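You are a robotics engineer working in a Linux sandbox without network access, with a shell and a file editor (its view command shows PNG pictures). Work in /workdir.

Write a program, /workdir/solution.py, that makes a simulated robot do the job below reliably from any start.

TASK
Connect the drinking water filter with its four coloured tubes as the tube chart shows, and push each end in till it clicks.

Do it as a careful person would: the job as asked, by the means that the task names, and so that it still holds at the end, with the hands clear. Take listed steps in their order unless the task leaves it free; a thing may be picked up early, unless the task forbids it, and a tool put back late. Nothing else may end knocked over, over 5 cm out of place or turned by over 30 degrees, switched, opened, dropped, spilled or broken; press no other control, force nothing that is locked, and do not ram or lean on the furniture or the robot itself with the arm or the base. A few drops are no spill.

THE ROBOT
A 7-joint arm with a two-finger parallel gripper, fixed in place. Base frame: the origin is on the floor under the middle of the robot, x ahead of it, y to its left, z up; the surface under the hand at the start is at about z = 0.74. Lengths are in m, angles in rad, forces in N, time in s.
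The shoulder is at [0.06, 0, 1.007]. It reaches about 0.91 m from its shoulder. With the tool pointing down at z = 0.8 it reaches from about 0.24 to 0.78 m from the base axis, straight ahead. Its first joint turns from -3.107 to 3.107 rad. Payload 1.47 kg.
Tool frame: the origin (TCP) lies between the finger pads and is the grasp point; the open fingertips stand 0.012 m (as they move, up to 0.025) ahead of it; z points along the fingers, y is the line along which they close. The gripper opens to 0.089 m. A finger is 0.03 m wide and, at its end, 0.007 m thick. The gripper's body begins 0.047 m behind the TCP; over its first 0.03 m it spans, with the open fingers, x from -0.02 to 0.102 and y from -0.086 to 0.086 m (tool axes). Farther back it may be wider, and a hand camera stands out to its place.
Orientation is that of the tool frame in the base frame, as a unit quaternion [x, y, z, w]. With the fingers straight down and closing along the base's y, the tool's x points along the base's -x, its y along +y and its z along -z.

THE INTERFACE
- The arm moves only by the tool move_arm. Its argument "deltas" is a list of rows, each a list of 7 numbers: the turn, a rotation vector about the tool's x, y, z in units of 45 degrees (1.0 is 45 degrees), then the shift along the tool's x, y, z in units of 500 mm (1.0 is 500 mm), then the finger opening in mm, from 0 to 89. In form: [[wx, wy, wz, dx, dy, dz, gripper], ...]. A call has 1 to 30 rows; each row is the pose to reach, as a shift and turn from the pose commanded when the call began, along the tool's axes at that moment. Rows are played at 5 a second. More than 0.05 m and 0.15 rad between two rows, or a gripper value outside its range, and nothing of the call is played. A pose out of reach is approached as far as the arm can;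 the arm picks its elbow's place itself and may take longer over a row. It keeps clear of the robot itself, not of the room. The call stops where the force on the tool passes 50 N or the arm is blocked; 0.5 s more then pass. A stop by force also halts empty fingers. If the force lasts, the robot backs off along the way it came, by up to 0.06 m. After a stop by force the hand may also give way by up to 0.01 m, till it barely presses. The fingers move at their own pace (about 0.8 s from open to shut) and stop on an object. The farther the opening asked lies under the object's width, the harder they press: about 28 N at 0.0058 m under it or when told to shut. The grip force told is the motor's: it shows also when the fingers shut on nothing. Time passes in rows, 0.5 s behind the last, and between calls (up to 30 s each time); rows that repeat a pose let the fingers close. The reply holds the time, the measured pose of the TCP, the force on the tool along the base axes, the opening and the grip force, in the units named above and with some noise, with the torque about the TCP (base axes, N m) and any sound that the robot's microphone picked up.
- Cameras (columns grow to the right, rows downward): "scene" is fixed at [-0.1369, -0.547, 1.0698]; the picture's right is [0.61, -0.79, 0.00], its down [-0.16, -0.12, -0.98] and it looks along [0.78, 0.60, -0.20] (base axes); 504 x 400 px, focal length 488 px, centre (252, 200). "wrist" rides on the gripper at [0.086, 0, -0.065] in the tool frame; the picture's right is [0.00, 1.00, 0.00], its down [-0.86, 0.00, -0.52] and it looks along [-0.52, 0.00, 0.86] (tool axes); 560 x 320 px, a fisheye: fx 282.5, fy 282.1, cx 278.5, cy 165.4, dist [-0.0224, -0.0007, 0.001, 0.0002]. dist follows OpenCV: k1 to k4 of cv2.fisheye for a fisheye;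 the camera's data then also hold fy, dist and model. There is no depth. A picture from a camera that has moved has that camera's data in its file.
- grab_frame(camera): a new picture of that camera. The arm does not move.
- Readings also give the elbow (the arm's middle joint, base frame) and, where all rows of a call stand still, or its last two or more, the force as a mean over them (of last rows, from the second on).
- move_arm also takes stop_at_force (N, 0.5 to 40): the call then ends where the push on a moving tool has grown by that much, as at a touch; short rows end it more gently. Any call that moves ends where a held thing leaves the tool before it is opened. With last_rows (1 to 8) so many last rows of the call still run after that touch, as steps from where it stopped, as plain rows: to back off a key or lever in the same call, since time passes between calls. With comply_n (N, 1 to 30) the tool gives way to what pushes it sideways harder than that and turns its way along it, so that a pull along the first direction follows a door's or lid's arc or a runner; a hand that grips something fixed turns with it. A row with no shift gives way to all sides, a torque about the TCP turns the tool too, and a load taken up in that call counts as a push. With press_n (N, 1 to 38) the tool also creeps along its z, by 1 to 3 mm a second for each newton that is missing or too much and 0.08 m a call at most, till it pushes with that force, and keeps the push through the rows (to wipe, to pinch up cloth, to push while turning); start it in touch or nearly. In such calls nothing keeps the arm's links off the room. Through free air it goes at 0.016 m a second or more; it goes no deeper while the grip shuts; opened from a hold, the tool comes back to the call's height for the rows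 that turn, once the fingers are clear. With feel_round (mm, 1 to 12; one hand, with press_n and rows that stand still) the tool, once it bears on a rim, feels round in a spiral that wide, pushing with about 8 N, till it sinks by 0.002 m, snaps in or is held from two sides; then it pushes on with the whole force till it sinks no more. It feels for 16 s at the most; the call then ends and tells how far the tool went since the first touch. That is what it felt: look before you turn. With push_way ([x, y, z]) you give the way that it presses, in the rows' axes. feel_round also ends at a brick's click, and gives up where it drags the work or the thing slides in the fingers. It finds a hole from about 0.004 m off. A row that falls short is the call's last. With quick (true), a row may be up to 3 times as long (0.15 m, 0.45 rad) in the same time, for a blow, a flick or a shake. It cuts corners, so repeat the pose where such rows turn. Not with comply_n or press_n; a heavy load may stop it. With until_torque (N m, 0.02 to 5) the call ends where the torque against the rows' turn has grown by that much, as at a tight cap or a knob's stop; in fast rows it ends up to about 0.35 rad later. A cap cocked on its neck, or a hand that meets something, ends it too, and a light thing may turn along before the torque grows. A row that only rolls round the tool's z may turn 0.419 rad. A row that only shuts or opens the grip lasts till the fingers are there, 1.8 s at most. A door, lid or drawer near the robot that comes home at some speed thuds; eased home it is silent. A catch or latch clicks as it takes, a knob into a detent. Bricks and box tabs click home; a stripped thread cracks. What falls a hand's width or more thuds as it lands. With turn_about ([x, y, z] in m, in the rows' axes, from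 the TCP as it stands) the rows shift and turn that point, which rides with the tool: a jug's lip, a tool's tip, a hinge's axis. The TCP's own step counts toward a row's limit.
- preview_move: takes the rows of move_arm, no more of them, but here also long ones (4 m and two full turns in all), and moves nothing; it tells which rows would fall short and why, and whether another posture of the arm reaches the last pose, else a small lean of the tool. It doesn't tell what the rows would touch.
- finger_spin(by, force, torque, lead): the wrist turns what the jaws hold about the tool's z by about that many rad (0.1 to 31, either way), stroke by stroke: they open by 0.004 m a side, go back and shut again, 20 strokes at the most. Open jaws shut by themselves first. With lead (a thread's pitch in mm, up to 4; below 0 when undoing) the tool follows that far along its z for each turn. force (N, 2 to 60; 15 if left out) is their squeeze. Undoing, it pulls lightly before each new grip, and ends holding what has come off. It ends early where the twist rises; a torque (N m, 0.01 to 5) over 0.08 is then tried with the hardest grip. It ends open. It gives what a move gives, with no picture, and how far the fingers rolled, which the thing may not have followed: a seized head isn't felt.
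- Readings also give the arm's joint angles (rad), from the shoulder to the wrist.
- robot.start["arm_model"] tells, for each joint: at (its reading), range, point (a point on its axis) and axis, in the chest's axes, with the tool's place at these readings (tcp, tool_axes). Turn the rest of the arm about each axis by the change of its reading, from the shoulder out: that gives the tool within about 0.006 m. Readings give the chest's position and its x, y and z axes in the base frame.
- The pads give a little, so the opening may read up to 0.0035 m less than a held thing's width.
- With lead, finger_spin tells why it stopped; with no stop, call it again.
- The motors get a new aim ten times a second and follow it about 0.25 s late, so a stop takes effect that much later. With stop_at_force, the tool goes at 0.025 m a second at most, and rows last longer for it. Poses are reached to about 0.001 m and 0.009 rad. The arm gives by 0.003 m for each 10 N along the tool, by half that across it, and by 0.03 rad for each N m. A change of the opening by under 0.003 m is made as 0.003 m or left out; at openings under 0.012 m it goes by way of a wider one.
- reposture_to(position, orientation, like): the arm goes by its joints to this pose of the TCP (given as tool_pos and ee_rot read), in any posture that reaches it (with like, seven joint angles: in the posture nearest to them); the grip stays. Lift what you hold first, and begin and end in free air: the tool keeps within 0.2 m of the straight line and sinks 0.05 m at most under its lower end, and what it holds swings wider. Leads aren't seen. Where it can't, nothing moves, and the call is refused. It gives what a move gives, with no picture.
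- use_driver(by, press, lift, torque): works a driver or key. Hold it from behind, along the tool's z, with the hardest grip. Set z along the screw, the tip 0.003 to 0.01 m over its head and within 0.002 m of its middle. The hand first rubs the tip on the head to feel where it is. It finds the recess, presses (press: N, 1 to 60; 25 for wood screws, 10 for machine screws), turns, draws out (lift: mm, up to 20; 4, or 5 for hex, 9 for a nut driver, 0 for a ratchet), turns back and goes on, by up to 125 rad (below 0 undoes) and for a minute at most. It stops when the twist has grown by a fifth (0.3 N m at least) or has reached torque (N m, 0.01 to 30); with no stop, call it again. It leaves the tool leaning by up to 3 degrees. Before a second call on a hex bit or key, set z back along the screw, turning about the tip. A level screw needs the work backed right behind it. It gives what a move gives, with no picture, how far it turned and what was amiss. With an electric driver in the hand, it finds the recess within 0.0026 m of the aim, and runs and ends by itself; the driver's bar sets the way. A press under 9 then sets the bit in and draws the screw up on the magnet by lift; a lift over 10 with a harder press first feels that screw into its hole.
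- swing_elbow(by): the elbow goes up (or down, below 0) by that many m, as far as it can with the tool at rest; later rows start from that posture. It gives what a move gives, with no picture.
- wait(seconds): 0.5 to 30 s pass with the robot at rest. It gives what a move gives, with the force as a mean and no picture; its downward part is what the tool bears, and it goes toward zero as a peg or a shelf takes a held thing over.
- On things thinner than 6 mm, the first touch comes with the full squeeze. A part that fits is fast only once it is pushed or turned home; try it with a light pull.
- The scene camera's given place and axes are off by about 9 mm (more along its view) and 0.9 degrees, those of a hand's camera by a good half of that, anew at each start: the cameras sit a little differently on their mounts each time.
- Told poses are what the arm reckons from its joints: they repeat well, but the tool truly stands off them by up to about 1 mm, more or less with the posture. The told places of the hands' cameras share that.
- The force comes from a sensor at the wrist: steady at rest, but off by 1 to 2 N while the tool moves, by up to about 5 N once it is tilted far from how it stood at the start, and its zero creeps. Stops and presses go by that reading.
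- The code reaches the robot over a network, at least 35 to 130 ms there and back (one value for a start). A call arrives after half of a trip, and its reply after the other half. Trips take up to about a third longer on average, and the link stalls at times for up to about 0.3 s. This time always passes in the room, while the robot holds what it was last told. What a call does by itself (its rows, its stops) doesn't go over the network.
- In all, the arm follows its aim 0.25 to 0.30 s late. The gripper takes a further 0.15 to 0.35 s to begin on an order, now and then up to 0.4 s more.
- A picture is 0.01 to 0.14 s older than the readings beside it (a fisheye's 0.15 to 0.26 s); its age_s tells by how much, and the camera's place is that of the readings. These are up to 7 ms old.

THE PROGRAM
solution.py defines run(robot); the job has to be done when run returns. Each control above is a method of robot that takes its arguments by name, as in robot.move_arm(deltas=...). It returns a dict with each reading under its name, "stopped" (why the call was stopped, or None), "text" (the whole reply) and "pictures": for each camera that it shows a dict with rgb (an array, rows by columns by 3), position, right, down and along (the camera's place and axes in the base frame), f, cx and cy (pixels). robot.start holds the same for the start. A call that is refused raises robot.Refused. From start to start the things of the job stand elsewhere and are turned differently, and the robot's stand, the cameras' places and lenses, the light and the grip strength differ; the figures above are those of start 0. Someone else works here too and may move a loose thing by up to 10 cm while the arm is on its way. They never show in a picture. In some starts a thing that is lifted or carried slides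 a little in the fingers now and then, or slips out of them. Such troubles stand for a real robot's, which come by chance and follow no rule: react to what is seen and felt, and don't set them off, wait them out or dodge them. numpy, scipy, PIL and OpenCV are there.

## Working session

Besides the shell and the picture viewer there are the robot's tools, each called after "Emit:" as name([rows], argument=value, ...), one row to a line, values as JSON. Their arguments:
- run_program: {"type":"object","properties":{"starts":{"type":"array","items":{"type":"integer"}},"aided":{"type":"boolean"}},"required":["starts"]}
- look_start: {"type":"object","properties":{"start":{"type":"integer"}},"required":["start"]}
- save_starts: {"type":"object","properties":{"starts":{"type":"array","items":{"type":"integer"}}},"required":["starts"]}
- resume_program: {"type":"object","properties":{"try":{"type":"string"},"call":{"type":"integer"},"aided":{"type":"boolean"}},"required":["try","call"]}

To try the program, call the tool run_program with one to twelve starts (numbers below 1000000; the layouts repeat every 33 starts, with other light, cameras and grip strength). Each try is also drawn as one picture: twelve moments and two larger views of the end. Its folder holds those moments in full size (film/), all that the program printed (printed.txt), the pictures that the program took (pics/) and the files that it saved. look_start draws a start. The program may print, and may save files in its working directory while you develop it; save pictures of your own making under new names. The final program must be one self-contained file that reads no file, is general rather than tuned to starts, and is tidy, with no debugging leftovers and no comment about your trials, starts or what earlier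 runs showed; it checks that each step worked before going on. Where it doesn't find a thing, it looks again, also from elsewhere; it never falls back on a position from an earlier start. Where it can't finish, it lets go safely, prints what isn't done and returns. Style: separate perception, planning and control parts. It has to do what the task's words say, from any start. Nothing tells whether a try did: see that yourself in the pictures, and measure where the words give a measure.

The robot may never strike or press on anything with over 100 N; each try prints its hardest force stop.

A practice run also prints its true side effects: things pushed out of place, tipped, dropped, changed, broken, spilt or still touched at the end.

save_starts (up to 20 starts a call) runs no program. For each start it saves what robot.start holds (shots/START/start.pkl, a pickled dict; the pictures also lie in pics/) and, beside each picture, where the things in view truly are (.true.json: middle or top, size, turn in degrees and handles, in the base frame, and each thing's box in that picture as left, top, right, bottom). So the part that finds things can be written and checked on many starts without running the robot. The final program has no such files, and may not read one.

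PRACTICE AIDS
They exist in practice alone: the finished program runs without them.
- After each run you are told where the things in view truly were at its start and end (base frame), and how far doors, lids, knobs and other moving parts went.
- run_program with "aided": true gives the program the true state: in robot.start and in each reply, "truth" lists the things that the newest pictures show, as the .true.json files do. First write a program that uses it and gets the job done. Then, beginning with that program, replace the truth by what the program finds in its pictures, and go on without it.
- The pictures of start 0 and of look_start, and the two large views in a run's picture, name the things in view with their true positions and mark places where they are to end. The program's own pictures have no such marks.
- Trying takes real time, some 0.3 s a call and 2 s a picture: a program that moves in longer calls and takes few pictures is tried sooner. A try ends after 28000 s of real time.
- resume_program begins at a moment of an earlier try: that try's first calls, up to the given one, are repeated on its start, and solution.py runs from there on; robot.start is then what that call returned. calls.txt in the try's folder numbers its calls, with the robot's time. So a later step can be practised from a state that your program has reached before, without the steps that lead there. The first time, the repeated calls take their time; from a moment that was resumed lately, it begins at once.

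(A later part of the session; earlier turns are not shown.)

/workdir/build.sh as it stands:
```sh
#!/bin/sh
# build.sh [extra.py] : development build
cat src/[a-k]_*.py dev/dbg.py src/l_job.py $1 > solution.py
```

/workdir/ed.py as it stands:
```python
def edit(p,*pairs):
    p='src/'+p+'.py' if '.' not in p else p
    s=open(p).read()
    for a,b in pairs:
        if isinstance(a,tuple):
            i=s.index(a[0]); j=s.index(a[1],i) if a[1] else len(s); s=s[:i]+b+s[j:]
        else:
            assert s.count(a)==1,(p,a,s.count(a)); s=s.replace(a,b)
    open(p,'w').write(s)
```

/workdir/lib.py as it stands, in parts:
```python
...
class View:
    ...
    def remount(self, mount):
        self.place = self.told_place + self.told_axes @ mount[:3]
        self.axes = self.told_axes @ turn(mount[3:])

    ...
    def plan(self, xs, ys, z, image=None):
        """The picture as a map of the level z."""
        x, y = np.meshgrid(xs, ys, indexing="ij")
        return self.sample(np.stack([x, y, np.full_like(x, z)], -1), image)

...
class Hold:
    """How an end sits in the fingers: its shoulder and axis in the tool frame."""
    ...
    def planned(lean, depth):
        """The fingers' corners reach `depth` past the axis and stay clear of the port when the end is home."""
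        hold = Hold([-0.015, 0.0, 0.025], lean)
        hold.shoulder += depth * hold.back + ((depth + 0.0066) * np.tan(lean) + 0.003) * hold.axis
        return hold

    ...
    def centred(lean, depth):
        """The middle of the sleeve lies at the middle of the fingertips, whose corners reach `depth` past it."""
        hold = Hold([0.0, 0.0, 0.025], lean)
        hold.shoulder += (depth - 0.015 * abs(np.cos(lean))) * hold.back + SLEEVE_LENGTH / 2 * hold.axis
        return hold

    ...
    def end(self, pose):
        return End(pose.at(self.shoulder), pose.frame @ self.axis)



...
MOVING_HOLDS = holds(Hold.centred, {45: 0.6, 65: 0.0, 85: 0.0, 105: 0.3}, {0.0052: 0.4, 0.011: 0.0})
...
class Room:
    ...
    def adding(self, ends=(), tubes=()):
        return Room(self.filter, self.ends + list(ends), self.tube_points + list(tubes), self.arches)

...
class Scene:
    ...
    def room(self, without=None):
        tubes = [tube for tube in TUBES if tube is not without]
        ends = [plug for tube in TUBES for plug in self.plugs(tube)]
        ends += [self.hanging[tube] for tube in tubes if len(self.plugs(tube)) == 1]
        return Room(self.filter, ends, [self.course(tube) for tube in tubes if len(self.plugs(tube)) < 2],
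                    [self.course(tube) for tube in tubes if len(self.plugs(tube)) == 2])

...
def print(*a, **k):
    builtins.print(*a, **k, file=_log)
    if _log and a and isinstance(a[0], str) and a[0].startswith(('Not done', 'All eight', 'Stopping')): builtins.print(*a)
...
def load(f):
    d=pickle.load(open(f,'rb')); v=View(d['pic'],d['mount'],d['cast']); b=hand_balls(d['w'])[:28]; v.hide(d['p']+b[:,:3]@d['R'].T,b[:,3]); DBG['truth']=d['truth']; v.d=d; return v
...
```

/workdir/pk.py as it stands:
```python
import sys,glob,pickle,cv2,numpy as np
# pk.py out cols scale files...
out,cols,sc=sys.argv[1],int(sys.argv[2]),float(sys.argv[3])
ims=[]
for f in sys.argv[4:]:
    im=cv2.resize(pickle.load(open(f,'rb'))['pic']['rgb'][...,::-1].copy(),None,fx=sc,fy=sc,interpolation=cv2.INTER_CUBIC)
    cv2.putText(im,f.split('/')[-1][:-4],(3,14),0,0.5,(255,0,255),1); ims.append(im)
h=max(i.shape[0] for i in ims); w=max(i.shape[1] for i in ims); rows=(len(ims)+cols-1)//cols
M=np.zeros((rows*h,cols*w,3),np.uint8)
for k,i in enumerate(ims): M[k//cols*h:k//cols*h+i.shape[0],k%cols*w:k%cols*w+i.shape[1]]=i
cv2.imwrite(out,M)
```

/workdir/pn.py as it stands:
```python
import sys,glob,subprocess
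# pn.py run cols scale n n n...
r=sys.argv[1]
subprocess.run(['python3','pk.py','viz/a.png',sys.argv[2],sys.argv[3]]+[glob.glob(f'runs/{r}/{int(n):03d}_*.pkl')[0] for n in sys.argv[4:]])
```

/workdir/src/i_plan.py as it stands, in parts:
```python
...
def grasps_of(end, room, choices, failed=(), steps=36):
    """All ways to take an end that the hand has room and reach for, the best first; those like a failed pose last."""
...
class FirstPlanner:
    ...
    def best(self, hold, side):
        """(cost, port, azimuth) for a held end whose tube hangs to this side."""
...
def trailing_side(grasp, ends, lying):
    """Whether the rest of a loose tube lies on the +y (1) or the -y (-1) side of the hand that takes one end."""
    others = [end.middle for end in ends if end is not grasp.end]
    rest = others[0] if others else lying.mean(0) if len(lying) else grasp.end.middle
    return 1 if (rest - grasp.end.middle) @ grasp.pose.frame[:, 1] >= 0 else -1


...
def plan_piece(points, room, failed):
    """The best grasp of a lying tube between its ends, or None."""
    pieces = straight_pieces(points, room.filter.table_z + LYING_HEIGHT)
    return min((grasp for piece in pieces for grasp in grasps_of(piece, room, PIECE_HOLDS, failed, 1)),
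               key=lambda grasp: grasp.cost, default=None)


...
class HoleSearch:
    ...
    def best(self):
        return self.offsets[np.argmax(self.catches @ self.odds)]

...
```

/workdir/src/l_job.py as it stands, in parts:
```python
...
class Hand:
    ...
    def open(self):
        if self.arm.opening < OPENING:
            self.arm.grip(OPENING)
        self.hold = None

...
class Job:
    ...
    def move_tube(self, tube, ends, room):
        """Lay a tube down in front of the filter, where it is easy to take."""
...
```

```bash
cd /workdir && python3 - <<'E'
from ed import edit
edit('i_plan',
(('def plan_move(','def plan_piece('),'''def plan_move(ends, lying, room, planner, failed):
    """The best grasp for just moving a tube, by the end that is better to plug in first, or None."""
    later = {side: min(planner.best(EASY_HOLD, side)[0], 12) for side in (1, -1)}
    grasps = [grasp for end in ends
              for grasp in grasps_of(end, room.adding([other for other in ends if other is not end]), MOVING_HOLDS, failed)[:1]]
    return min(grasps, default=None,
               key=lambda grasp: grasp.cost + 5 * (1 - grasp.end.match) + 0.4 * later[trailing_side(grasp, ends, lying)])


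'''),
('(Hold.planned(0.7, 0.011), Hold.centred(1.5, 0.011))','(EASY_HOLD, Hold.centred(1.5, 0.011))'))
edit('g_geom',('FIRST_HOLDS = ','EASY_HOLD = Hold.planned(0.65, 0.011)\nFIRST_HOLDS = '))
edit('l_job',('def move_tube(self, tube, ends, room):','def move_tube(self, tube, ends, room, planner):'),('self.move_tube(tube, ends, room)','self.move_tube(tube, ends, room, planner)'),
('plan_move(ends, room, self.failed)','plan_move(ends, self.scene.lying[tube], room, planner, self.failed)'),
('self.scene.room(without=tube), Hold.planned(0.6, 0.011)','self.scene.room(without=tube), EASY_HOLD'))
E
sh build.sh; python3 mock.py s 17 11 30 32 7 22 > /tmp/m1.txt & python3 mock.py s 8 14 23 29 1 > /tmp/m2.txt; wait; cat /tmp/m1.txt /tmp/m2.txt
```

```text
17 0.54  0.00 t 755 d8 ym CI-45 2/2 | gm PI90 6/4 | rm S150 3/2 | bm PO-150 2/0 {} []
11 0.54  0.01 t 627 d8 y CI-68 3/2 | gm CO-53 9/2 | r S150 2/2 | b PO-150 2/0 {'g': 11} ['OOR q [-1']
30 0.55  0.04 t 599 d8 y CI172 2/2 | gm PI82 5/4 | r S150 3/2 | b PO-150 2/0 {} ['limit q7']
32 0.55 -0.00 t 711 d8 ym CI-68 3/1 | gm PI90 5/3 | rm S135 2/1 | b PO-158 2/0 {} ['OOR q [ 2']
 7 0.62  0.11 t 672 d8 y CI188 3/3 | gm PI90 4/2 | rm S180 8/6 | bm PO-150 2/0 {'b': 10} []
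22 0.61 -0.05 t 641 d8 ym SO98 3/2 | gm PI75 3/2 | r S150 3/2 | b PO-165 2/1 {} []
 8 0.61  0.09 t 695 d8 y CI188 3/2 | gm PI98 4/2 | rm S165 6/5 | bm PO-150 2/0 {'b': 18} ['elbow 0.8', 'limit q2', 'elbow 0.9']
14 0.59 -0.00 t 667 d8 y SO105 3/2! | gm PI82 5/2 | r S158 3/2 | b PO-68 4/2 {} ['limit q6', 'OOR q [-3', 'elbow 0.8', 'limit q2', 'elbow 0.9']
23 0.58 -0.05 t 659 d8 y CI-53 2/1 | gm PI98 3/2 | r S53 5/3 | bm PO-165 2/1 {} ['solid 1']
29 0.64  0.01 t 641 d8 ym SO98 3/2 | gm PI82 3/1 | r S165 6/4 | b PO-158 2/1 {} []
 1 0.59 -0.00 t 593 d8 y CI172 3/1 | g PI82 4/3 | rm S150 3/2 | bm PO-158 2/0 {} ['limit q7']
```

Emit:
run_program(starts=[0,9,10,13,16,20,22,6,11,15,27,30], aided=true)

```text
start 0: the program crashed; ended at 1304 s after 573 calls; force stops 0; side effects: purifier yellow tube a on the floor; purifier yellow tube b on the floor; picture: runs/020_start0/film.png
truly, at the start (base frame, m): red tube middle [0.707, -0.275, 0.744]; red tube end middle [0.609, -0.3, 0.747], turned -63.0 degrees; red tube end middle [0.629, -0.339, 0.747], turned -63.0 degrees; yellow tube middle [0.745, 0.319, 0.746]; yellow tube end middle [0.623, 0.365, 0.748], turned -100.0 degrees; yellow tube end middle [0.616, 0.319, 0.748], turned -103.0 degrees; green tube middle [0.618, -0.199, 0.744]; green tube end middle [0.486, -0.211, 0.747], turned -61.0 degrees; green tube end middle [0.507, -0.25, 0.747], turned -61.0 degrees; blue tube middle [0.561, 0.492, 0.744]; blue tube end middle [0.461, 0.481, 0.747], turned -71.0 degrees; blue tube end middle [0.475, 0.44, 0.747], turned -71.0 degrees; drinking water filter middle [0.552, 0.044, 0.778], turned -89.0 degrees; tube chart middle [0.843, 0.081, 0.873], turned -91.0 degrees
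truly, at the end (base frame, m): red tube middle [0.549, 0.203, 0.913]; red tube end middle [0.476, 0.227, 0.822], turned -19.0 degrees; red tube end middle [0.62, 0.171, 0.822], turned -14.0 degrees; green tube middle [0.457, 0.111, 0.9]; green tube end middle [0.494, 0.155, 0.775], turned -136.0 degrees; green tube end middle [0.477, 0.167, 0.822], turned -127.0 degrees; blue tube middle [0.555, -0.114, 0.913]; blue tube end middle [0.628, -0.139, 0.822], turned 164.0 degrees; blue tube end middle [0.483, -0.082, 0.822], turned 160.0 degrees; drinking water filter middle [0.552, 0.044, 0.778], turned -89.0 degrees
Traceback (most recent call last):
  File "solution.py", line 1552, in connect
    self.plug_second(tube)
    ~~~~~~~~~~~~~~~~^^^^^^
  File "solution.py", line 1700, in plug_second
    raise Trouble("its free end cannot be reached")
<run_path>.Trouble: its free end cannot be reached

During handling of the above exception, another exception occurred:

Traceback (most recent call last):
  File "solution.py", line 1761, in run
    job.run()
    ~~~~~~~^^
  File "solution.py", line 1522, in run
    self.connect_all()
    ~~~~~~~~~~~~~~~~^^
  File "solution.py", line 1527, in connect_all
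    self.connect(tube)
    ~~~~~~~~~~~~^^^^^^
  File "solution.py", line 1559, in connect
    self.eyes.follow_filter(self.scene)
    ~~~~~~~~~~~~~~~~~~~~~~~^^^^^^^^^^^^
  File "solution.py", line 1361, in follow_filter
    for view in self.overviews(scene.room()):
                ~~~~~~~~~~~~~~^^^^^^^^^^^^^^
  File "solution.py", line 1338, in overviews
    yield self.look_from(viewpoint([x, y, TABLE_Z + PORT_HEIGHT], 0.34, azimuth, 0.26).in_reach(), room)
          ~~~~~~~~~~~~~~^^^^^^^^^^^^^^^^^^^^^^^^^^^^^^^^^^^^^^^^^^^^^^^^^^^^^^^^^^^^^^^^^^^^^^^^^^^^^^^^
  File "solution.py", line 1327, in look_from
    self.arm.travel(pose, room)
    ~~~~~~~~~~~~~~~^^^^^^^^^^^^
  File "solution.py", line 1269, in travel
    if not self.drifted() and self.follow(plan_route(self.aim, goal, room), room) and not self.drifted():
                              ~~~~~~~~~~~^^^^^^^^^^^^^^^^^^^^^^^^^^^^^^^^^^^^^^^^
  File "solution.py", line 1229, in follow
    if not (self.feel(poses) if careful else self.play(poses)):
                                             ~~~~~~~~~^^^^^^^
  File "solution.py", line 1200, in play
    dbg_move(self, part[-1])  #DBG
    ~~~~~~~~^^^^^^^^^^^^^^^^
  File "solution.py", line 1284, in dbg_move
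    if r['t'] > 1300: raise RuntimeError('dev time cap')
                      ^^^^^^^^^^^^^^^^^^^^^^^^^^^^^^^^^^
RuntimeError: dev time cap

start 9: the program ran to its end; ended at 742 s after 353 calls; force stops 0; side effects: none; picture: runs/020_start9/film.png
truly, at the start (base frame, m): red tube middle [0.681, -0.345, 0.744]; red tube end middle [0.583, -0.367, 0.747], turned -65.0 degrees; red tube end middle [0.602, -0.407, 0.747], turned -65.0 degrees; yellow tube middle [0.471, 0.095, 0.786]; yellow tube end middle [0.375, 0.168, 0.748], turned -111.0 degrees; yellow tube end middle [0.361, 0.127, 0.748], turned -114.0 degrees; green tube middle [0.548, -0.307, 0.744]; green tube end middle [0.426, -0.266, 0.747], turned -99.0 degrees; green tube end middle [0.419, -0.309, 0.747], turned -99.0 degrees; blue tube middle [0.685, 0.402, 0.744]; blue tube end middle [0.591, 0.436, 0.747], turned -97.0 degrees; blue tube end middle [0.585, 0.392, 0.747], turned -97.0 degrees; drinking water filter middle [0.561, -0.002, 0.778], turned -85.0 degrees
truly, at the end (base frame, m): red tube middle [0.549, 0.151, 0.911]; red tube end middle [0.623, 0.129, 0.822], turned -122.0 degrees; red tube end middle [0.475, 0.177, 0.822], turned -135.0 degrees; yellow tube middle [0.559, -0.02, 0.907]; yellow tube end middle [0.643, -0.12, 0.822], turned 23.0 degrees; yellow tube end middle [0.551, 0.123, 0.822], turned -108.0 degrees; green tube middle [0.53, -0.006, 0.928]; green tube end middle [0.48, 0.117, 0.822], turned -162.0 degrees; green tube end middle [0.571, -0.126, 0.822], turned -143.0 degrees; blue tube middle [0.575, -0.155, 0.912]; blue tube end middle [0.5, -0.132, 0.822], turned -52.0 degrees; blue tube end middle [0.648, -0.18, 0.822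], turned -83.0 degrees; drinking water filter middle [0.561, -0.002, 0.778], turned -85.0 degrees
All eight ends are home.

start 10: the program ran to its end; ended at 875 s after 392 calls; force stops 0; side effects: none; picture: runs/020_start10/film.png
truly, at the start (base frame, m): red tube middle [0.741, -0.277, 0.747]; red tube end middle [0.66, -0.331, 0.748], turned -44.0 degrees; red tube end middle [0.671, -0.347, 0.748], turned -56.0 degrees; yellow tube middle [0.614, 0.421, 0.744]; yellow tube end middle [0.485, 0.405, 0.747], turned -73.0 degrees; yellow tube end middle [0.498, 0.363, 0.747], turned -73.0 degrees; green tube middle [0.667, -0.24, 0.744]; green tube end middle [0.554, -0.175, 0.747], turned -111.0 degrees; green tube end middle [0.541, -0.217, 0.747], turned -110.0 degrees; blue tube middle [0.613, 0.536, 0.744]; blue tube end middle [0.513, 0.533, 0.747], turned -76.0 degrees; blue tube end middle [0.524, 0.491, 0.747], turned -76.0 degrees; drinking water filter middle [0.629, 0.112, 0.778], turned -90.0 degrees
truly, at the end (base frame, m): red tube middle [0.629, 0.262, 0.91]; red tube end middle [0.701, 0.237, 0.822], turned -118.0 degrees; red tube end middle [0.558, 0.297, 0.822], turned -104.0 degrees; yellow tube middle [0.67, 0.113, 0.93]; yellow tube end middle [0.7, -0.013, 0.822], turned -169.0 degrees; yellow tube end middle [0.63, 0.237, 0.822], turned 140.0 degrees; green tube middle [0.598, 0.112, 0.93]; green tube end middle [0.558, 0.237, 0.822], turned -137.0 degrees; green tube end middle [0.628, -0.013, 0.822], turned -129.0 degrees; blue tube middle [0.63, -0.042, 0.912]; blue tube end middle [0.557, -0.013, 0.822], turned -56.0 degrees; blue tube end middle [0.7, -0.073, 0.822], turned -79.0 degrees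; drinking water filter middle [0.629, 0.112, 0.778], turned -90.0 degrees
All eight ends are home.

start 13: the program ran to its end; ended at 733 s after 340 calls; force stops 0; side effects: none; picture: runs/020_start13/film.png
truly, at the start (base frame, m): red tube middle [0.49, -0.354, 0.744]; red tube end middle [0.401, -0.309, 0.747], turned -104.0 degrees; red tube end middle [0.39, -0.351, 0.747], turned -104.0 degrees; yellow tube middle [0.504, 0.271, 0.744]; yellow tube end middle [0.377, 0.245, 0.747], turned -69.0 degrees; yellow tube end middle [0.393, 0.204, 0.747], turned -69.0 degrees; green tube middle [0.524, -0.213, 0.755]; green tube end middle [0.401, -0.176, 0.747], turned -95.0 degrees; green tube end middle [0.398, -0.22, 0.747], turned -95.0 degrees; blue tube middle [0.592, 0.37, 0.744]; blue tube end middle [0.492, 0.374, 0.747], turned -79.0 degrees; blue tube end middle [0.5, 0.331, 0.747], turned -80.0 degrees
truly, at the end (base frame, m): red tube middle [0.579, 0.154, 0.912]; red tube end middle [0.649, 0.124, 0.823], turned -138.0 degrees; red tube end middle [0.51, 0.192, 0.822], turned -129.0 degrees; yellow tube middle [0.609, 0.001, 0.93]; yellow tube end middle [0.634, -0.126, 0.822], turned -174.0 degrees; yellow tube end middle [0.578, 0.127, 0.822], turned 152.0 degrees; green tube middle [0.533, 0.011, 0.926]; green tube end middle [0.506, 0.132, 0.822], turned -171.0 degrees; green tube end middle [0.562, -0.121, 0.822], turned -139.0 degrees; blue tube middle [0.561, -0.151, 0.912]; blue tube end middle [0.49, -0.117, 0.822], turned -64.0 degrees; blue tube end middle [0.63, -0.186, 0.822], turned -94.0 degrees; drinking water filter middle [0.57, 0.003, 0.778], turned -94.0 degrees
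All eight ends are home.

start 16: the program crashed; ended at 1302 s after 545 calls; force stops 0; side effects: none; picture: runs/020_start16/film.png
truly, at the start (base frame, m): red tube middle [0.472, -0.364, 0.744]; red tube end middle [0.372, -0.35, 0.747], turned -86.0 degrees; red tube end middle [0.376, -0.394, 0.747], turned -86.0 degrees; yellow tube middle [0.479, 0.173, 0.744]; yellow tube end middle [0.372, 0.15, 0.747], turned -95.0 degrees; yellow tube end middle [0.368, 0.106, 0.747], turned -95.0 degrees; green tube middle [0.468, -0.238, 0.751]; green tube end middle [0.4, -0.175, 0.747], turned -64.0 degrees; green tube end middle [0.419, -0.214, 0.747], turned -63.0 degrees; blue tube middle [0.514, 0.276, 0.744]; blue tube end middle [0.421, 0.314, 0.747], turned -99.0 degrees; blue tube end middle [0.414, 0.27, 0.747], turned -99.0 degrees; drinking water filter middle [0.593, -0.052, 0.778], turned -90.0 degrees
truly, at the end (base frame, m): red tube middle [0.702, 0.07, 0.906]; red tube end middle [0.665, 0.073, 0.822], turned -16.0 degrees; red tube end middle [0.699, 0.068, 0.8], turned -15.0 degrees; yellow tube middle [0.606, 0.158, 0.823]; yellow tube end middle [0.645, 0.057, 0.768], turned -56.0 degrees; yellow tube end middle [0.593, 0.073, 0.822], turned -105.0 degrees; green tube middle [0.464, 0.044, 0.823]; green tube end middle [0.521, 0.073, 0.822], turned -179.0 degrees; green tube end middle [0.466, 0.021, 0.781], turned 136.0 degrees; blue tube middle [0.593, -0.21, 0.913]; blue tube end middle [0.665, -0.237, 0.822], turned 163.0 degrees; blue tube end middle [0.522, -0.178, 0.822], turned 162.0 degrees; drinking water filter middle [0.593, -0.052, 0.778], turned -90.0 degrees; tube chart middle [0.836, 0.041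, 0.873], turned -88.0 degrees
Traceback (most recent call last):
  File "solution.py", line 1761, in run
    job.run()
    ~~~~~~~^^
  File "solution.py", line 1522, in run
    self.connect_all()
    ~~~~~~~~~~~~~~~~^^
  File "solution.py", line 1527, in connect_all
    self.connect(tube)
    ~~~~~~~~~~~~^^^^^^
  File "solution.py", line 1552, in connect
    self.plug_second(tube)
    ~~~~~~~~~~~~~~~~^^^^^^
  File "solution.py", line 1693, in plug_second
    ends = self.locate(tube)
  File "solution.py", line 1580, in locate
    views = views[-4:] + [self.eyes.look_from(pose, room, plugs) for pose in poses]
                          ~~~~~~~~~~~~~~~~~~~^^^^^^^^^^^^^^^^^^^
  File "solution.py", line 1327, in look_from
    self.arm.travel(pose, room)
    ~~~~~~~~~~~~~~~^^^^^^^^^^^^
  File "solution.py", line 1269, in travel
    if not self.drifted() and self.follow(plan_route(self.aim, goal, room), room) and not self.drifted():
                              ~~~~~~~~~~~^^^^^^^^^^^^^^^^^^^^^^^^^^^^^^^^^^^^^^^^
  File "solution.py", line 1229, in follow
    if not (self.feel(poses) if careful else self.play(poses)):
                                             ~~~~~~~~~^^^^^^^
  File "solution.py", line 1200, in play
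    dbg_move(self, part[-1])  #DBG
    ~~~~~~~~^^^^^^^^^^^^^^^^
  File "solution.py", line 1284, in dbg_move
    if r['t'] > 1300: raise RuntimeError('dev time cap')
                      ^^^^^^^^^^^^^^^^^^^^^^^^^^^^^^^^^^
RuntimeError: dev time cap

start 20: the program ran to its end; ended at 912 s after 402 calls; force stops 0; side effects: none; picture: runs/020_start20/film.png
truly, at the start (base frame, m): red tube middle [0.511, -0.292, 0.744]; red tube end middle [0.412, -0.272, 0.747], turned -88.0 degrees; red tube end middle [0.413, -0.316, 0.747], turned -89.0 degrees; yellow tube middle [0.566, 0.318, 0.744]; yellow tube end middle [0.436, 0.319, 0.747], turned -80.0 degrees; yellow tube end middle [0.443, 0.276, 0.747], turned -82.0 degrees; green tube middle [0.465, -0.206, 0.753]; green tube end middle [0.381, -0.149, 0.747], turned -61.0 degrees; green tube end middle [0.402, -0.188, 0.747], turned -60.0 degrees; blue tube middle [0.659, 0.373, 0.747]; blue tube end middle [0.564, 0.347, 0.753], turned -61.0 degrees; blue tube end middle [0.574, 0.32, 0.748], turned -69.0 degrees; drinking water filter middle [0.586, 0.001, 0.778], turned -89.0 degrees; tube chart middle [0.84, -0.008, 0.873], turned -83.0 degrees
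truly, at the end (base frame, m): red tube middle [0.582, 0.152, 0.911]; red tube end middle [0.654, 0.127, 0.822], turned -125.0 degrees; red tube end middle [0.51, 0.183, 0.822], turned -120.0 degrees; yellow tube middle [0.594, -0.009, 0.914]; yellow tube end middle [0.661, -0.122, 0.822], turned -4.0 degrees; yellow tube end middle [0.583, 0.125, 0.822], turned -121.0 degrees; green tube middle [0.511, -0.017, 0.868]; green tube end middle [0.511, 0.123, 0.823], turned -172.0 degrees; green tube end middle [0.589, -0.124, 0.823], turned -158.0 degrees; blue tube middle [0.587, -0.158, 0.911]; blue tube end middle [0.663, -0.183, 0.822], turned 75.0 degrees; blue tube end middle [0.517, -0.126, 0.822], turned 122.0 degrees; drinking water filter middle [0.586, 0.001, 0.778], turned -89.0 degrees
All eight ends are home.

start 22: the program ran to its end; ended at 1007 s after 453 calls; force stops 0; side effects: none; picture: runs/020_start22/film.png
truly, at the start (base frame, m): red tube middle [0.582, -0.344, 0.744]; red tube end middle [0.482, -0.353, 0.747], turned -72.0 degrees; red tube end middle [0.495, -0.395, 0.747], turned -72.0 degrees; yellow tube middle [0.802, 0.214, 0.744]; yellow tube end middle [0.7, 0.244, 0.747], turned -126.0 degrees; yellow tube end middle [0.674, 0.209, 0.747], turned -126.0 degrees; green tube middle [0.571, -0.262, 0.755]; green tube end middle [0.45, -0.216, 0.747], turned -97.0 degrees; green tube end middle [0.446, -0.259, 0.747], turned -97.0 degrees; blue tube middle [0.54, 0.203, 0.744]; blue tube end middle [0.441, 0.224, 0.747], turned -89.0 degrees; blue tube end middle [0.442, 0.18, 0.747], turned -89.0 degrees; drinking water filter middle [0.61, -0.054, 0.778], turned -92.0 degrees
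truly, at the end (base frame, m): red tube middle [0.617, 0.102, 0.913]; red tube end middle [0.686, 0.069, 0.822], turned -173.0 degrees; red tube end middle [0.546, 0.134, 0.822], turned -155.0 degrees; yellow tube middle [0.676, 0.064, 0.897]; yellow tube end middle [0.615, 0.071, 0.822], turned -116.0 degrees; green tube middle [0.599, -0.045, 0.925]; green tube end middle [0.604, -0.178, 0.822], turned 86.0 degrees; green tube end middle [0.543, 0.074, 0.822], turned 12.0 degrees; blue tube middle [0.605, -0.207, 0.912]; blue tube end middle [0.533, -0.176, 0.822], turned -69.0 degrees; blue tube end middle [0.674, -0.241, 0.822], turned -94.0 degrees; drinking water filter middle [0.61, -0.054, 0.778], turned -92.0 degrees
Not done: yellow tube in SEDIMENT OUT

start 6: the program ran to its end; ended at 727 s after 347 calls; force stops 0; side effects: none; picture: runs/020_start6/film.png
truly, at the start (base frame, m): red tube middle [0.479, -0.253, 0.75]; red tube end middle [0.405, -0.188, 0.748], turned -121.0 degrees; red tube end middle [0.382, -0.225, 0.748], turned -121.0 degrees; yellow tube middle [0.596, 0.339, 0.744]; yellow tube end middle [0.482, 0.389, 0.747], turned -114.0 degrees; yellow tube end middle [0.464, 0.349, 0.747], turned -114.0 degrees; green tube middle [0.616, -0.245, 0.744]; green tube end middle [0.497, -0.194, 0.747], turned -103.0 degrees; green tube end middle [0.487, -0.237, 0.747], turned -103.0 degrees; blue tube middle [0.578, 0.51, 0.744]; blue tube end middle [0.478, 0.518, 0.747], turned -82.0 degrees; blue tube end middle [0.484, 0.474, 0.747], turned -82.0 degrees
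truly, at the end (base frame, m): red tube middle [0.55, 0.25, 0.912]; red tube end middle [0.617, 0.216, 0.822], turned -179.0 degrees; red tube end middle [0.476, 0.281, 0.822], turned -136.0 degrees; yellow tube middle [0.545, 0.083, 0.909]; yellow tube end middle [0.546, 0.218, 0.822], turned 40.0 degrees; yellow tube end middle [0.608, -0.034, 0.822], turned 157.0 degrees; green tube middle [0.513, 0.094, 0.927]; green tube end middle [0.474, 0.221, 0.822], turned -175.0 degrees; green tube end middle [0.536, -0.031, 0.822], turned -141.0 degrees; blue tube middle [0.534, -0.059, 0.913]; blue tube end middle [0.464, -0.028, 0.822], turned 30.0 degrees; blue tube end middle [0.605, -0.094, 0.822], turned 3.0 degrees; drinking water filter middle [0.541, 0.094, 0.778], turned -92.0 degrees
All eight ends are home.

start 11: the program crashed; ended at 1300 s after 529 calls; force stops 0; side effects: none; picture: runs/020_start11/film.png
truly, at the start (base frame, m): red tube middle [0.496, -0.247, 0.744]; red tube end middle [0.396, -0.243, 0.747], turned -80.0 degrees; red tube end middle [0.404, -0.286, 0.747], turned -80.0 degrees; yellow tube middle [0.482, 0.31, 0.748]; yellow tube end middle [0.361, 0.265, 0.748], turned -59.0 degrees; yellow tube end middle [0.381, 0.229, 0.748], turned -61.0 degrees; green tube middle [0.607, -0.316, 0.744]; green tube end middle [0.48, -0.287, 0.747], turned -93.0 degrees; green tube end middle [0.478, -0.33, 0.747], turned -93.0 degrees; blue tube middle [0.563, 0.277, 0.744]; blue tube end middle [0.463, 0.293, 0.748], turned -86.0 degrees; blue tube end middle [0.468, 0.244, 0.747], turned -84.0 degrees; drinking water filter middle [0.542, 0.008, 0.778], turned -90.0 degrees; tube chart middle [0.816, -0.007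, 0.873], turned -97.0 degrees
truly, at the end (base frame, m): red tube middle [0.309, -0.219, 0.745]; red tube end middle [0.31, -0.31, 0.749], turned 172.0 degrees; red tube end middle [0.291, -0.324, 0.749], turned 177.0 degrees; yellow tube middle [0.585, 0.011, 0.93]; yellow tube end middle [0.615, -0.116, 0.822], turned -174.0 degrees; yellow tube end middle [0.541, 0.133, 0.822], turned 118.0 degrees; green tube middle [0.513, 0.007, 0.928]; green tube end middle [0.469, 0.132, 0.822], turned -174.0 degrees; green tube end middle [0.543, -0.116, 0.822], turned -145.0 degrees; blue tube middle [0.545, -0.146, 0.912]; blue tube end middle [0.471, -0.118, 0.822], turned -62.0 degrees; blue tube end middle [0.615, -0.176, 0.822], turned -76.0 degrees; drinking water filter middle [0.542, 0.008, 0.778], turned -90.0 degrees; tube chart middle [0.816, -0.007, 0.873], turned -97.0 degrees
Traceback (most recent call last):
  File "solution.py", line 1761, in run
    job.run()
    ~~~~~~~^^
  File "solution.py", line 1522, in run
    self.connect_all()
    ~~~~~~~~~~~~~~~~^^
  File "solution.py", line 1528, in connect_all
    self.inspect()
    ~~~~~~~~~~~~^^
  File "solution.py", line 1748, in inspect
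    views = [self.eyes.look_from(pose, self.scene.room()) for pose in inspection_views(self.scene.room(), side)]
             ~~~~~~~~~~~~~~~~~~~^^^^^^^^^^^^^^^^^^^^^^^^^
  File "solution.py", line 1327, in look_from
    self.arm.travel(pose, room)
    ~~~~~~~~~~~~~~~^^^^^^^^^^^^
  File "solution.py", line 1269, in travel
    if not self.drifted() and self.follow(plan_route(self.aim, goal, room), room) and not self.drifted():
                              ~~~~~~~~~~~^^^^^^^^^^^^^^^^^^^^^^^^^^^^^^^^^^^^^^^^
  File "solution.py", line 1229, in follow
    if not (self.feel(poses) if careful else self.play(poses)):
                                             ~~~~~~~~~^^^^^^^
  File "solution.py", line 1200, in play
    dbg_move(self, part[-1])  #DBG
    ~~~~~~~~^^^^^^^^^^^^^^^^
  File "solution.py", line 1284, in dbg_move
    if r['t'] > 1300: raise RuntimeError('dev time cap')
                      ^^^^^^^^^^^^^^^^^^^^^^^^^^^^^^^^^^
RuntimeError: dev time cap

start 15: the program ran to its end; ended at 1088 s after 476 calls; force stops 0; side effects: none; picture: runs/020_start15/film.png
truly, at the start (base frame, m): red tube middle [0.543, -0.278, 0.744]; red tube end middle [0.445, -0.297, 0.747], turned -66.0 degrees; red tube end middle [0.463, -0.337, 0.747], turned -66.0 degrees; yellow tube middle [0.632, 0.324, 0.744]; yellow tube end middle [0.503, 0.337, 0.747], turned -86.0 degrees; yellow tube end middle [0.506, 0.293, 0.747], turned -86.0 degrees; green tube middle [0.679, -0.217, 0.744]; green tube end middle [0.55, -0.231, 0.747], turned -74.0 degrees; green tube end middle [0.563, -0.273, 0.748], turned -74.0 degrees; blue tube middle [0.498, 0.364, 0.752]; blue tube end middle [0.404, 0.33, 0.749], turned -57.0 degrees; blue tube end middle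 [0.428, 0.293, 0.748], turned -58.0 degrees; drinking water filter middle [0.623, 0.046, 0.778], turned -88.0 degrees
truly, at the end (base frame, m): red tube middle [0.617, 0.197, 0.91]; red tube end middle [0.689, 0.174, 0.822], turned -116.0 degrees; red tube end middle [0.544, 0.227, 0.822], turned -107.0 degrees; yellow tube middle [0.631, 0.035, 0.913]; yellow tube end middle [0.7, -0.076, 0.822], turned 26.0 degrees; yellow tube end middle [0.618, 0.17, 0.822], turned -95.0 degrees; green tube middle [0.544, 0.132, 0.926]; green tube end middle [0.546, 0.167, 0.822], turned -4.0 degrees; green tube end middle [0.513, 0.133, 0.785], turned 0.0 degrees; blue tube middle [0.626, -0.115, 0.911]; blue tube end middle [0.557, -0.082, 0.822], turned -42.0 degrees; blue tube end middle [0.703, -0.136, 0.822], turned -69.0 degrees; drinking water filter middle [0.623, 0.046, 0.778], turned -88.0 degrees
Not done: green tube in CARBON OUT

start 27: the program ran to its end; ended at 1118 s after 497 calls; force stops 0; side effects: none; picture: runs/020_start27/film.png
truly, at the start (base frame, m): red tube middle [0.568, -0.306, 0.744]; red tube end middle [0.468, -0.317, 0.747], turned -71.0 degrees; red tube end middle [0.482, -0.359, 0.747], turned -71.0 degrees; yellow tube middle [0.498, 0.269, 0.753]; yellow tube end middle [0.393, 0.276, 0.747], turned -110.0 degrees; yellow tube end middle [0.378, 0.235, 0.747], turned -110.0 degrees; green tube middle [0.483, -0.212, 0.745]; green tube end middle [0.411, -0.115, 0.747], turned -84.0 degrees; green tube end middle [0.414, -0.159, 0.747], turned -87.0 degrees; blue tube middle [0.528, 0.346, 0.744]; blue tube end middle [0.429, 0.363, 0.747], turned -87.0 degrees; blue tube end middle [0.431, 0.319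, 0.747], turned -87.0 degrees
truly, at the end (base frame, m): red tube middle [0.588, 0.344, 0.91]; red tube end middle [0.512, 0.371, 0.822], turned -142.0 degrees; red tube end middle [0.655, 0.309, 0.822], turned -95.0 degrees; yellow tube middle [0.632, 0.362, 0.813]; yellow tube end middle [0.611, 0.255, 0.766], turned -64.0 degrees; yellow tube end middle [0.585, 0.311, 0.829], turned -120.0 degrees; green tube middle [0.53, 0.181, 0.895]; green tube end middle [0.511, 0.31, 0.822], turned 83.0 degrees; green tube end middle [0.58, 0.06, 0.822], turned -150.0 degrees; blue tube middle [0.586, 0.047, 0.91]; blue tube end middle [0.509, 0.061, 0.822], turned -55.0 degrees; blue tube end middle [0.651, -0.001, 0.822], turned -46.0 degrees; drinking water filter middle [0.582, 0.185, 0.778], turned -91.0 degrees
Not done: yellow tube in SEDIMENT OUT

start 30: the program ran to its end; ended at 883 s after 405 calls; force stops 0; side effects: none; picture: runs/020_start30/film.png
truly, at the start (base frame, m): red tube middle [0.546, -0.311, 0.744]; red tube end middle [0.445, -0.309, 0.747], turned -79.0 degrees; red tube end middle [0.454, -0.352, 0.747], turned -79.0 degrees; yellow tube middle [0.625, 0.337, 0.744]; yellow tube end middle [0.495, 0.345, 0.747], turned -84.0 degrees; yellow tube end middle [0.5, 0.302, 0.747], turned -84.0 degrees; green tube middle [0.486, -0.139, 0.759]; green tube end middle [0.372, -0.077, 0.747], turned -103.0 degrees; green tube end middle [0.362, -0.119, 0.747], turned -103.0 degrees; blue tube middle [0.51, 0.367, 0.744]; blue tube end middle [0.433, 0.394, 0.747], turned -123.0 degrees; blue tube end middle [0.41, 0.356, 0.747], turned -122.0 degrees; drinking water filter middle [0.546, 0.039, 0.778], turned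 -91.0 degrees
truly, at the end (base frame, m): red tube middle [0.549, 0.19, 0.911]; red tube end middle [0.62, 0.162, 0.822], turned -126.0 degrees; red tube end middle [0.478, 0.225, 0.822], turned -119.0 degrees; yellow tube middle [0.547, 0.026, 0.906]; yellow tube end middle [0.615, -0.088, 0.822], turned 24.0 degrees; yellow tube end middle [0.548, 0.163, 0.822], turned -101.0 degrees; green tube middle [0.499, 0.043, 0.925]; green tube end middle [0.476, 0.165, 0.822], turned 173.0 degrees; green tube end middle [0.543, -0.086, 0.822], turned -153.0 degrees; blue tube middle [0.584, -0.143, 0.888]; blue tube end middle [0.614, -0.148, 0.822], turned 5.0 degrees; blue tube end middle [0.599, -0.131, 0.789], turned 14.0 degrees; drinking water filter middle [0.546, 0.039, 0.778], turned -91.0 degrees
Not done: blue tube in POLISH OUT
```

```bash
cd /workdir && python3 lg.py 020_start0 0 620 n | cut -c1-150 | head -60
```

```text
  20 p6cal 28 0.25 0.44 [2.7 4.1 5.9 -8.8 5.6 2.4] [0.5519 0.0443 0.816 0.0239]
  32 p8 END found2 yellow m0.81 [0.6112 0.3198 0.7495] e [0.5 -0.4 1.5] tilt 91
  32 p8 move [((1.2), 85, ([167., 4., 0.]), ([0.625, 0.317, 0.769])), None]
  47 p9 drag 8
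  54 p9The yellow tube: it is caught on the way.
  85 p12 END found2 yellow m0.85 [0.603 0.3154 0.746] e [0.2 -0.4 -1.4] tilt 86
  85 p12 END found2 yellow m0.85 [0.577 0.3763 0.748] e [0.3 -0.6 0.1] tilt 90
  85 p12 move [((1.4), 85, ([191., 5., -0.]), ([0.591, 0.379, 0.768])), None]
  97 p13 drag 8
 t=215.5 [0.4298 0.5905 0.8322] [0 33 0] q [1.2 0.8 -0.1 1.4 -0.7 0.8 1.6] el 1.18 heard: thud, thud, thud
 246 p34 move [None, ((0.7), 90, ([-30., 0., -0.]), ([0.175, 0.53 , 0.767]))]
 257 p34The yellow tube: the fingers have not caught it.
 299 p44 move [None, ((0.7), 90, ([150., 0., 0.]), ([0.175, 0.53 , 0.767]))]
 313 p44The yellow tube: the fingers have not caught it.
 331 p47 END found2 green m0.91 [0.4815 -0.2142 0.7467] e [0.3 -0.6 -0.2] tilt 90
 331 p47 END found2 green m0.90 [0.5024 -0.2527 0.7479] e [0.2 -0.1 0.8] tilt 90
 331 p47 plan 3.2 1.2 lean 45 [-152. 45. -0.] 1
 356 p48 drag 5
 373 p49 areas [0. 0.]
 373 p49 first POLISH IN 158 1
 400 p50 touch [0. 0.] 0.4
 403 p50 touch [2. 0.] 0.3
 406 p50 touch [-2. 0.] 0.5
 410 p50 touch [-5. 0.] 4.0
 432 p51 PLUGGED green POLISH IN 1 0.002
```

```bash
cd /workdir && cat > tch.py <<'E'
import sys,glob,re
for f in sorted(glob.glob(f'runs/{sys.argv[1]}*/log.txt')):
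    out=[]; seg=[]; n=0
    for l in open(f):
        if l.startswith('  touch'): v=re.findall(r'-?[\d.]+|inf',l); seg.append(v)
        if l.startswith('   push'): n+=1
        if 'PLUGGED' in l or 'tube:' in l:
            if seg:
                ok=re.search(r'PLUGGED \w+ [A-Z ]+ [1-9]',l)
                out.append('%d@%g,%g/%d%s'%(len(seg),float(seg[-1][0]),float(seg[-1][1]),n,'' if ok else ' FAIL'))
            seg=[]; n=0
    print(f.split('/')[1][9:],' '.join(out))
E
python3 tch.py 020
```

```text
0 4@-5,0/14 1@0,0/11 2@2,0/11 1@0,0/11 1@0,0/15
10 1@0,0/10 3@1.5,0/10 12@-2,-2/11 1@0,0/10 1@0,0/13 3@1.5,0/10 1@0,0/12 1@0,0/11
11 1@0,0/10 2@2,0/14 1@0,0/12 1@0,0/14 1@0,0/13 1@0,0/11
13 1@0,0/12 1@0,0/12 3@-2,0/12 1@0,0/11 3@-2,0/14 1@0,0/9 3@-2,0/11 1@0,0/11
15 1@0,0/10 1@0,0/11 1@0,0/10 1@0,0/11 1@0,0/11 3@-2,0/11 2@2,0/10
16 1@0,0/11 1@0,0/12 3@-2,0/10 1@0,0/9 1@0,0/11
20 1@0,0/11 2@2,0/12 1@0,0/9 1@0,0/10 1@0,0/14 1@0,0/9 1@0,0/12 1@0,0/13
22 1@0,0/11 1@0,0/11 4@-2,0/11 1@0,0/11 1@0,0/10 1@0,0/12 1@0,0/12
27 1@0,0/11 1@0,0/11 1@0,0/12 1@0,0/9 1@0,0/12 1@0,0/11 1@0,0/12
30 1@0,0/12 3@1.5,0/11 3@-2,0/11 3@1.5,0/11 1@0,0/12 1@0,0/10 1@0,0/11
6 1@0,0/9 2@2,0/11 1@0,0/12 1@0,0/13 1@0,0/12 2@2,0/10 1@0,0/9 1@0,0/12
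9 1@0,0/11 1@0,0/11 3@-2,0/12 1@0,0/11 3@-2,0/15 1@0,0/12 1@0,0/12 1@0,0/11
```

```bash
cd /workdir && python3 lg.py 020_start0 44 66 | cut -c1-210; python3 lg.py 020_start0 95 150 | cut -c1-210; python3 pn.py 020_start0 2 1 9 13 14 15
```

```text
 t=44.7 [0.6262 0.3159 0.7681] [168 5 0] err [0.1 0. -0.] F [-0.1, -0.2, 0.0] w 0.0313 q [0. 1. 0.7 1.3 -0.6 1.1 -2.1] el 1.12
 t=46.6 [0.6263 0.3159 0.7682] [168 5 0] err [0.2 0. 0.1] F [0.4, -0.2, 0.0] w 0.0163 q [0.1 1. 0.7 1.2 -0.6 1.1 -2.1] el 1.12
 drag 8
 t=53.2 [0.5324 0.3508 0.8082] [168 5 0] err [93.6 -36.4 -264.] F [1.0, -0.7, -0.8] w 0.0163 q [-0. 0.8 0.8 1.6 -0.6 1.1 -2.] el 1.18 stopped in row 6: TOUCH
 t=54.5 [0.5257 0.3531 0.8079] [167 5 0] err [86.9 -34.1 -264.3] F [-0.6, 0.1, -0.8] w 0.0163 q [-0. 0.8 0.8 1.6 -0.6 1. -1.9] el 1.19 stopped in row 2: TOUCH
The yellow tube: it is caught on the way.
 t=61.1 [0.6266 0.3159 0.7685] [167 5 0] err [0.5 0. 0.4] F [-0.7, -0.2, 0.0] w 0.0163 q [0.1 1. 0.7 1.2 -0.6 1.1 -2.1] el 1.12
 t=62.9 [0.6265 0.3162 0.7684] [167 5 0] err [0.4 0.3 0.3] F [0.0, -0.4, -0.1] w 0.0309 q [0.1 1. 0.7 1.2 -0.6 1.1 -2.1] el 1.12
 t=96.6 [0.5925 0.3788 0.7678] [191 5 0] err [0.1 -0.2 -0.3] F [-0.3, -0.4, 0.0] w 0.0167 q [0.5 0.9 0.2 1.2 -0.1 1.1 -2.7] el 1.14
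 drag 8
 t=118.3 [0.4008 0.4558 1.0719] [191 0 0] err [-0.3 -0.4 0.1] F [0.5, -0.5, -1.7] w 0.0167 q [0.7 0.3 0.3 1.3 -0.1 1.5 -2.3] el 1.27
 lay [0.2725 0.4375 0.7471] [0.2772 0.2375 0.7471]
 t=124.9 [0.3097 0.4517 1.0712] [-7 0 0] err [-0.2 -0.4 -0.6] F [0.9, -0.8, -1.9] w 0.0167 q [1. 0.1 0.1 1.6 -0. 1.4 1.2] el 1.29
 t=127.9 [0.2712 0.4501 1.0721] [-88 0 0] err [-1. -0.2 0.3] F [-0.4, -0.6, -1.6] w 0.0167 q [1. 0.1 0.1 1.7 -0. 1.4 2.7] el 1.30
 t=131.2 [0.2773 0.2518 0.7873] [-89 5 0] err [0.4 -0.4 -0.4] F [-0.6, -1.0, 0.2] w 0.0167 q [1. -0. -0.1 2.7 -0.1 0.6 2.5] el 1.30
 t=132.6 [0.2768 0.2515 0.7693] [-89 5 0] err [-0.1 -0.7 0.1] F [-0.5, -0.6, 0.3] w 0.0167 q [1. 0. -0.1 2.7 -0.1 0.5 2.5] el 1.30
 t=134.4 [0.2768 0.2516 0.7693] [-89 5 0] err [-0.1 -0.6 0.1] F [-0.6, -0.1, 0.1] w 0.0316 q [1. 0. -0.1 2.7 -0.1 0.5 2.5] el 1.30
 t=135.3 [0.2771 0.2514 0.8285] [-89 5 0] err [0.2 -0.8 -0.7] F [-0.8, -0.8, -0.1] w 0.0313 q [1. -0.2 -0.1 2.7 -0.1 0.7 2.5] el 1.30
 t=137.4 [0.2795 0.2467 0.857] [-75 -12 0] err [-0.2 0.3 0.3] F [-0.5, -0.4, 0.7] w 0.0313 q [1.1 -0.4 -0.3 2.8 0.1 0.6 2.] el 1.30
 pic 14 locate
 t=139.9 [0.2588 0.3249 0.8324] [-75 33 0] err [0. 0.3 -0.3] F [-1.2, 0.0, -0.5] w 0.0313 q [1.2 0.3 0. 2.1 -0.4 1.3 2.7] el 1.27
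 pic 15 locate
 t=145.3 [0.3279 0.2349 1.0107] [35 17 0] err [-0.4 0.4 0.3] F [-1.1, 0.0, 0.6] w 0.0313 q [1.2 -0.7 -0.4 2.6 -0.4 1. 0.4] el 1.26
 pic 16 places_to_look
 t=148.0 [0.1662 0.4432 0.8321] [30 33 0] err [-0.5 0.4 -0.6] F [-1.7, 0.6, 0.8] w 0.0313 q [1.2 0.1 0.3 2.5 -1.2 0.5 2.] el 1.30
 pic 17 locate
```

View /workdir/viz/a.png

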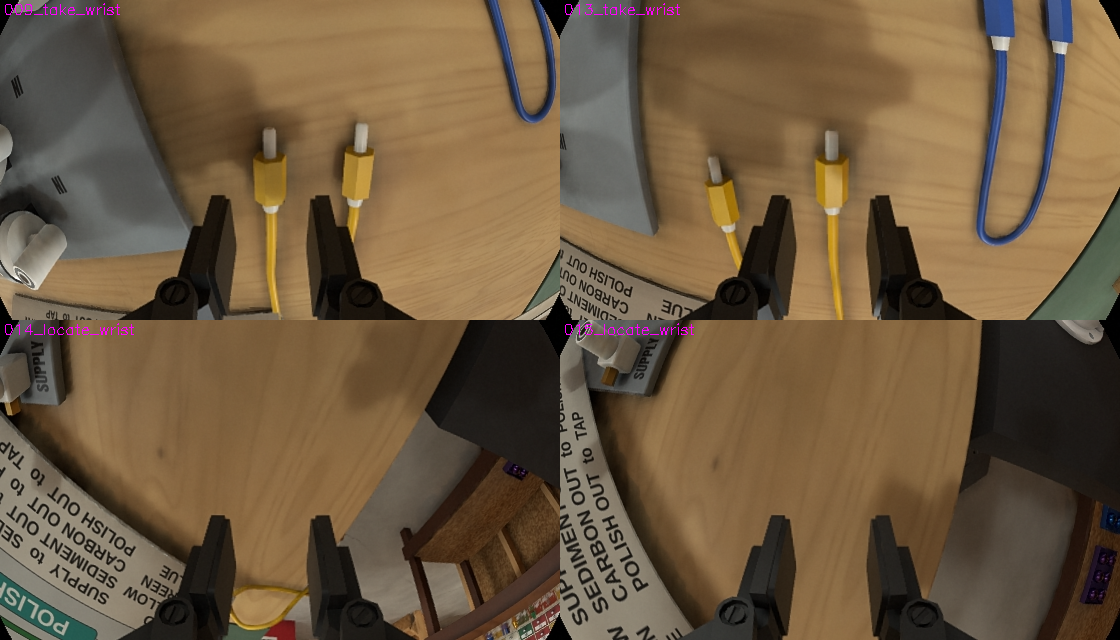

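```bash
cd /workdir && tail -5 runs/020_start0/printed.txt | cut -c1-300; ls runs/020_start0 | head -20; python3 - <<'E'
from lib import *
import glob
ims=[]
for n in (1,2,3,6,7,8):
    v=load(glob.glob(f'runs/020_start0/{n:03d}_*.pkl')[0]); v.remount(load(glob.glob('runs/020_start0/009_*.pkl')[0]).d['mount'])
    xs,ys=np.arange(0.88,0.56,-0.001),np.arange(0.45,0.15,-0.001)
    ims.append(v.plan(xs,ys,0.745)[...,::-1])
cv2.imwrite('viz/a.png',np.vstack([np.hstack(ims[:3]),np.hstack(ims[3:])]))
E
```

```text
    ~~~~~~~~^^^^^^^^^^^^^^^^
  File "solution.py", line 1284, in dbg_move
    if r['t'] > 1300: raise RuntimeError('dev time cap')
                      ^^^^^^^^^^^^^^^^^^^^^^^^^^^^^^^^^^
RuntimeError: dev time cap
001_overviews_wrist.pkl
002_survey_wrist.pkl
003_survey_wrist.pkl
004_survey_wrist.pkl
005_survey_wrist.pkl
006_survey_wrist.pkl
007_locate_wrist.pkl
008_locate_wrist.pkl
009_take_wrist.pkl
010_overviews_wrist.pkl
011_locate_wrist.pkl
012_locate_wrist.pkl
013_take_wrist.pkl
014_locate_wrist.pkl
015_locate_wrist.pkl
016_places_to_look_wrist.pkl
017_locate_wrist.pkl
018_locate_wrist.pkl
019_places_to_look_wrist.pkl
020_locate_wrist.pkl
```

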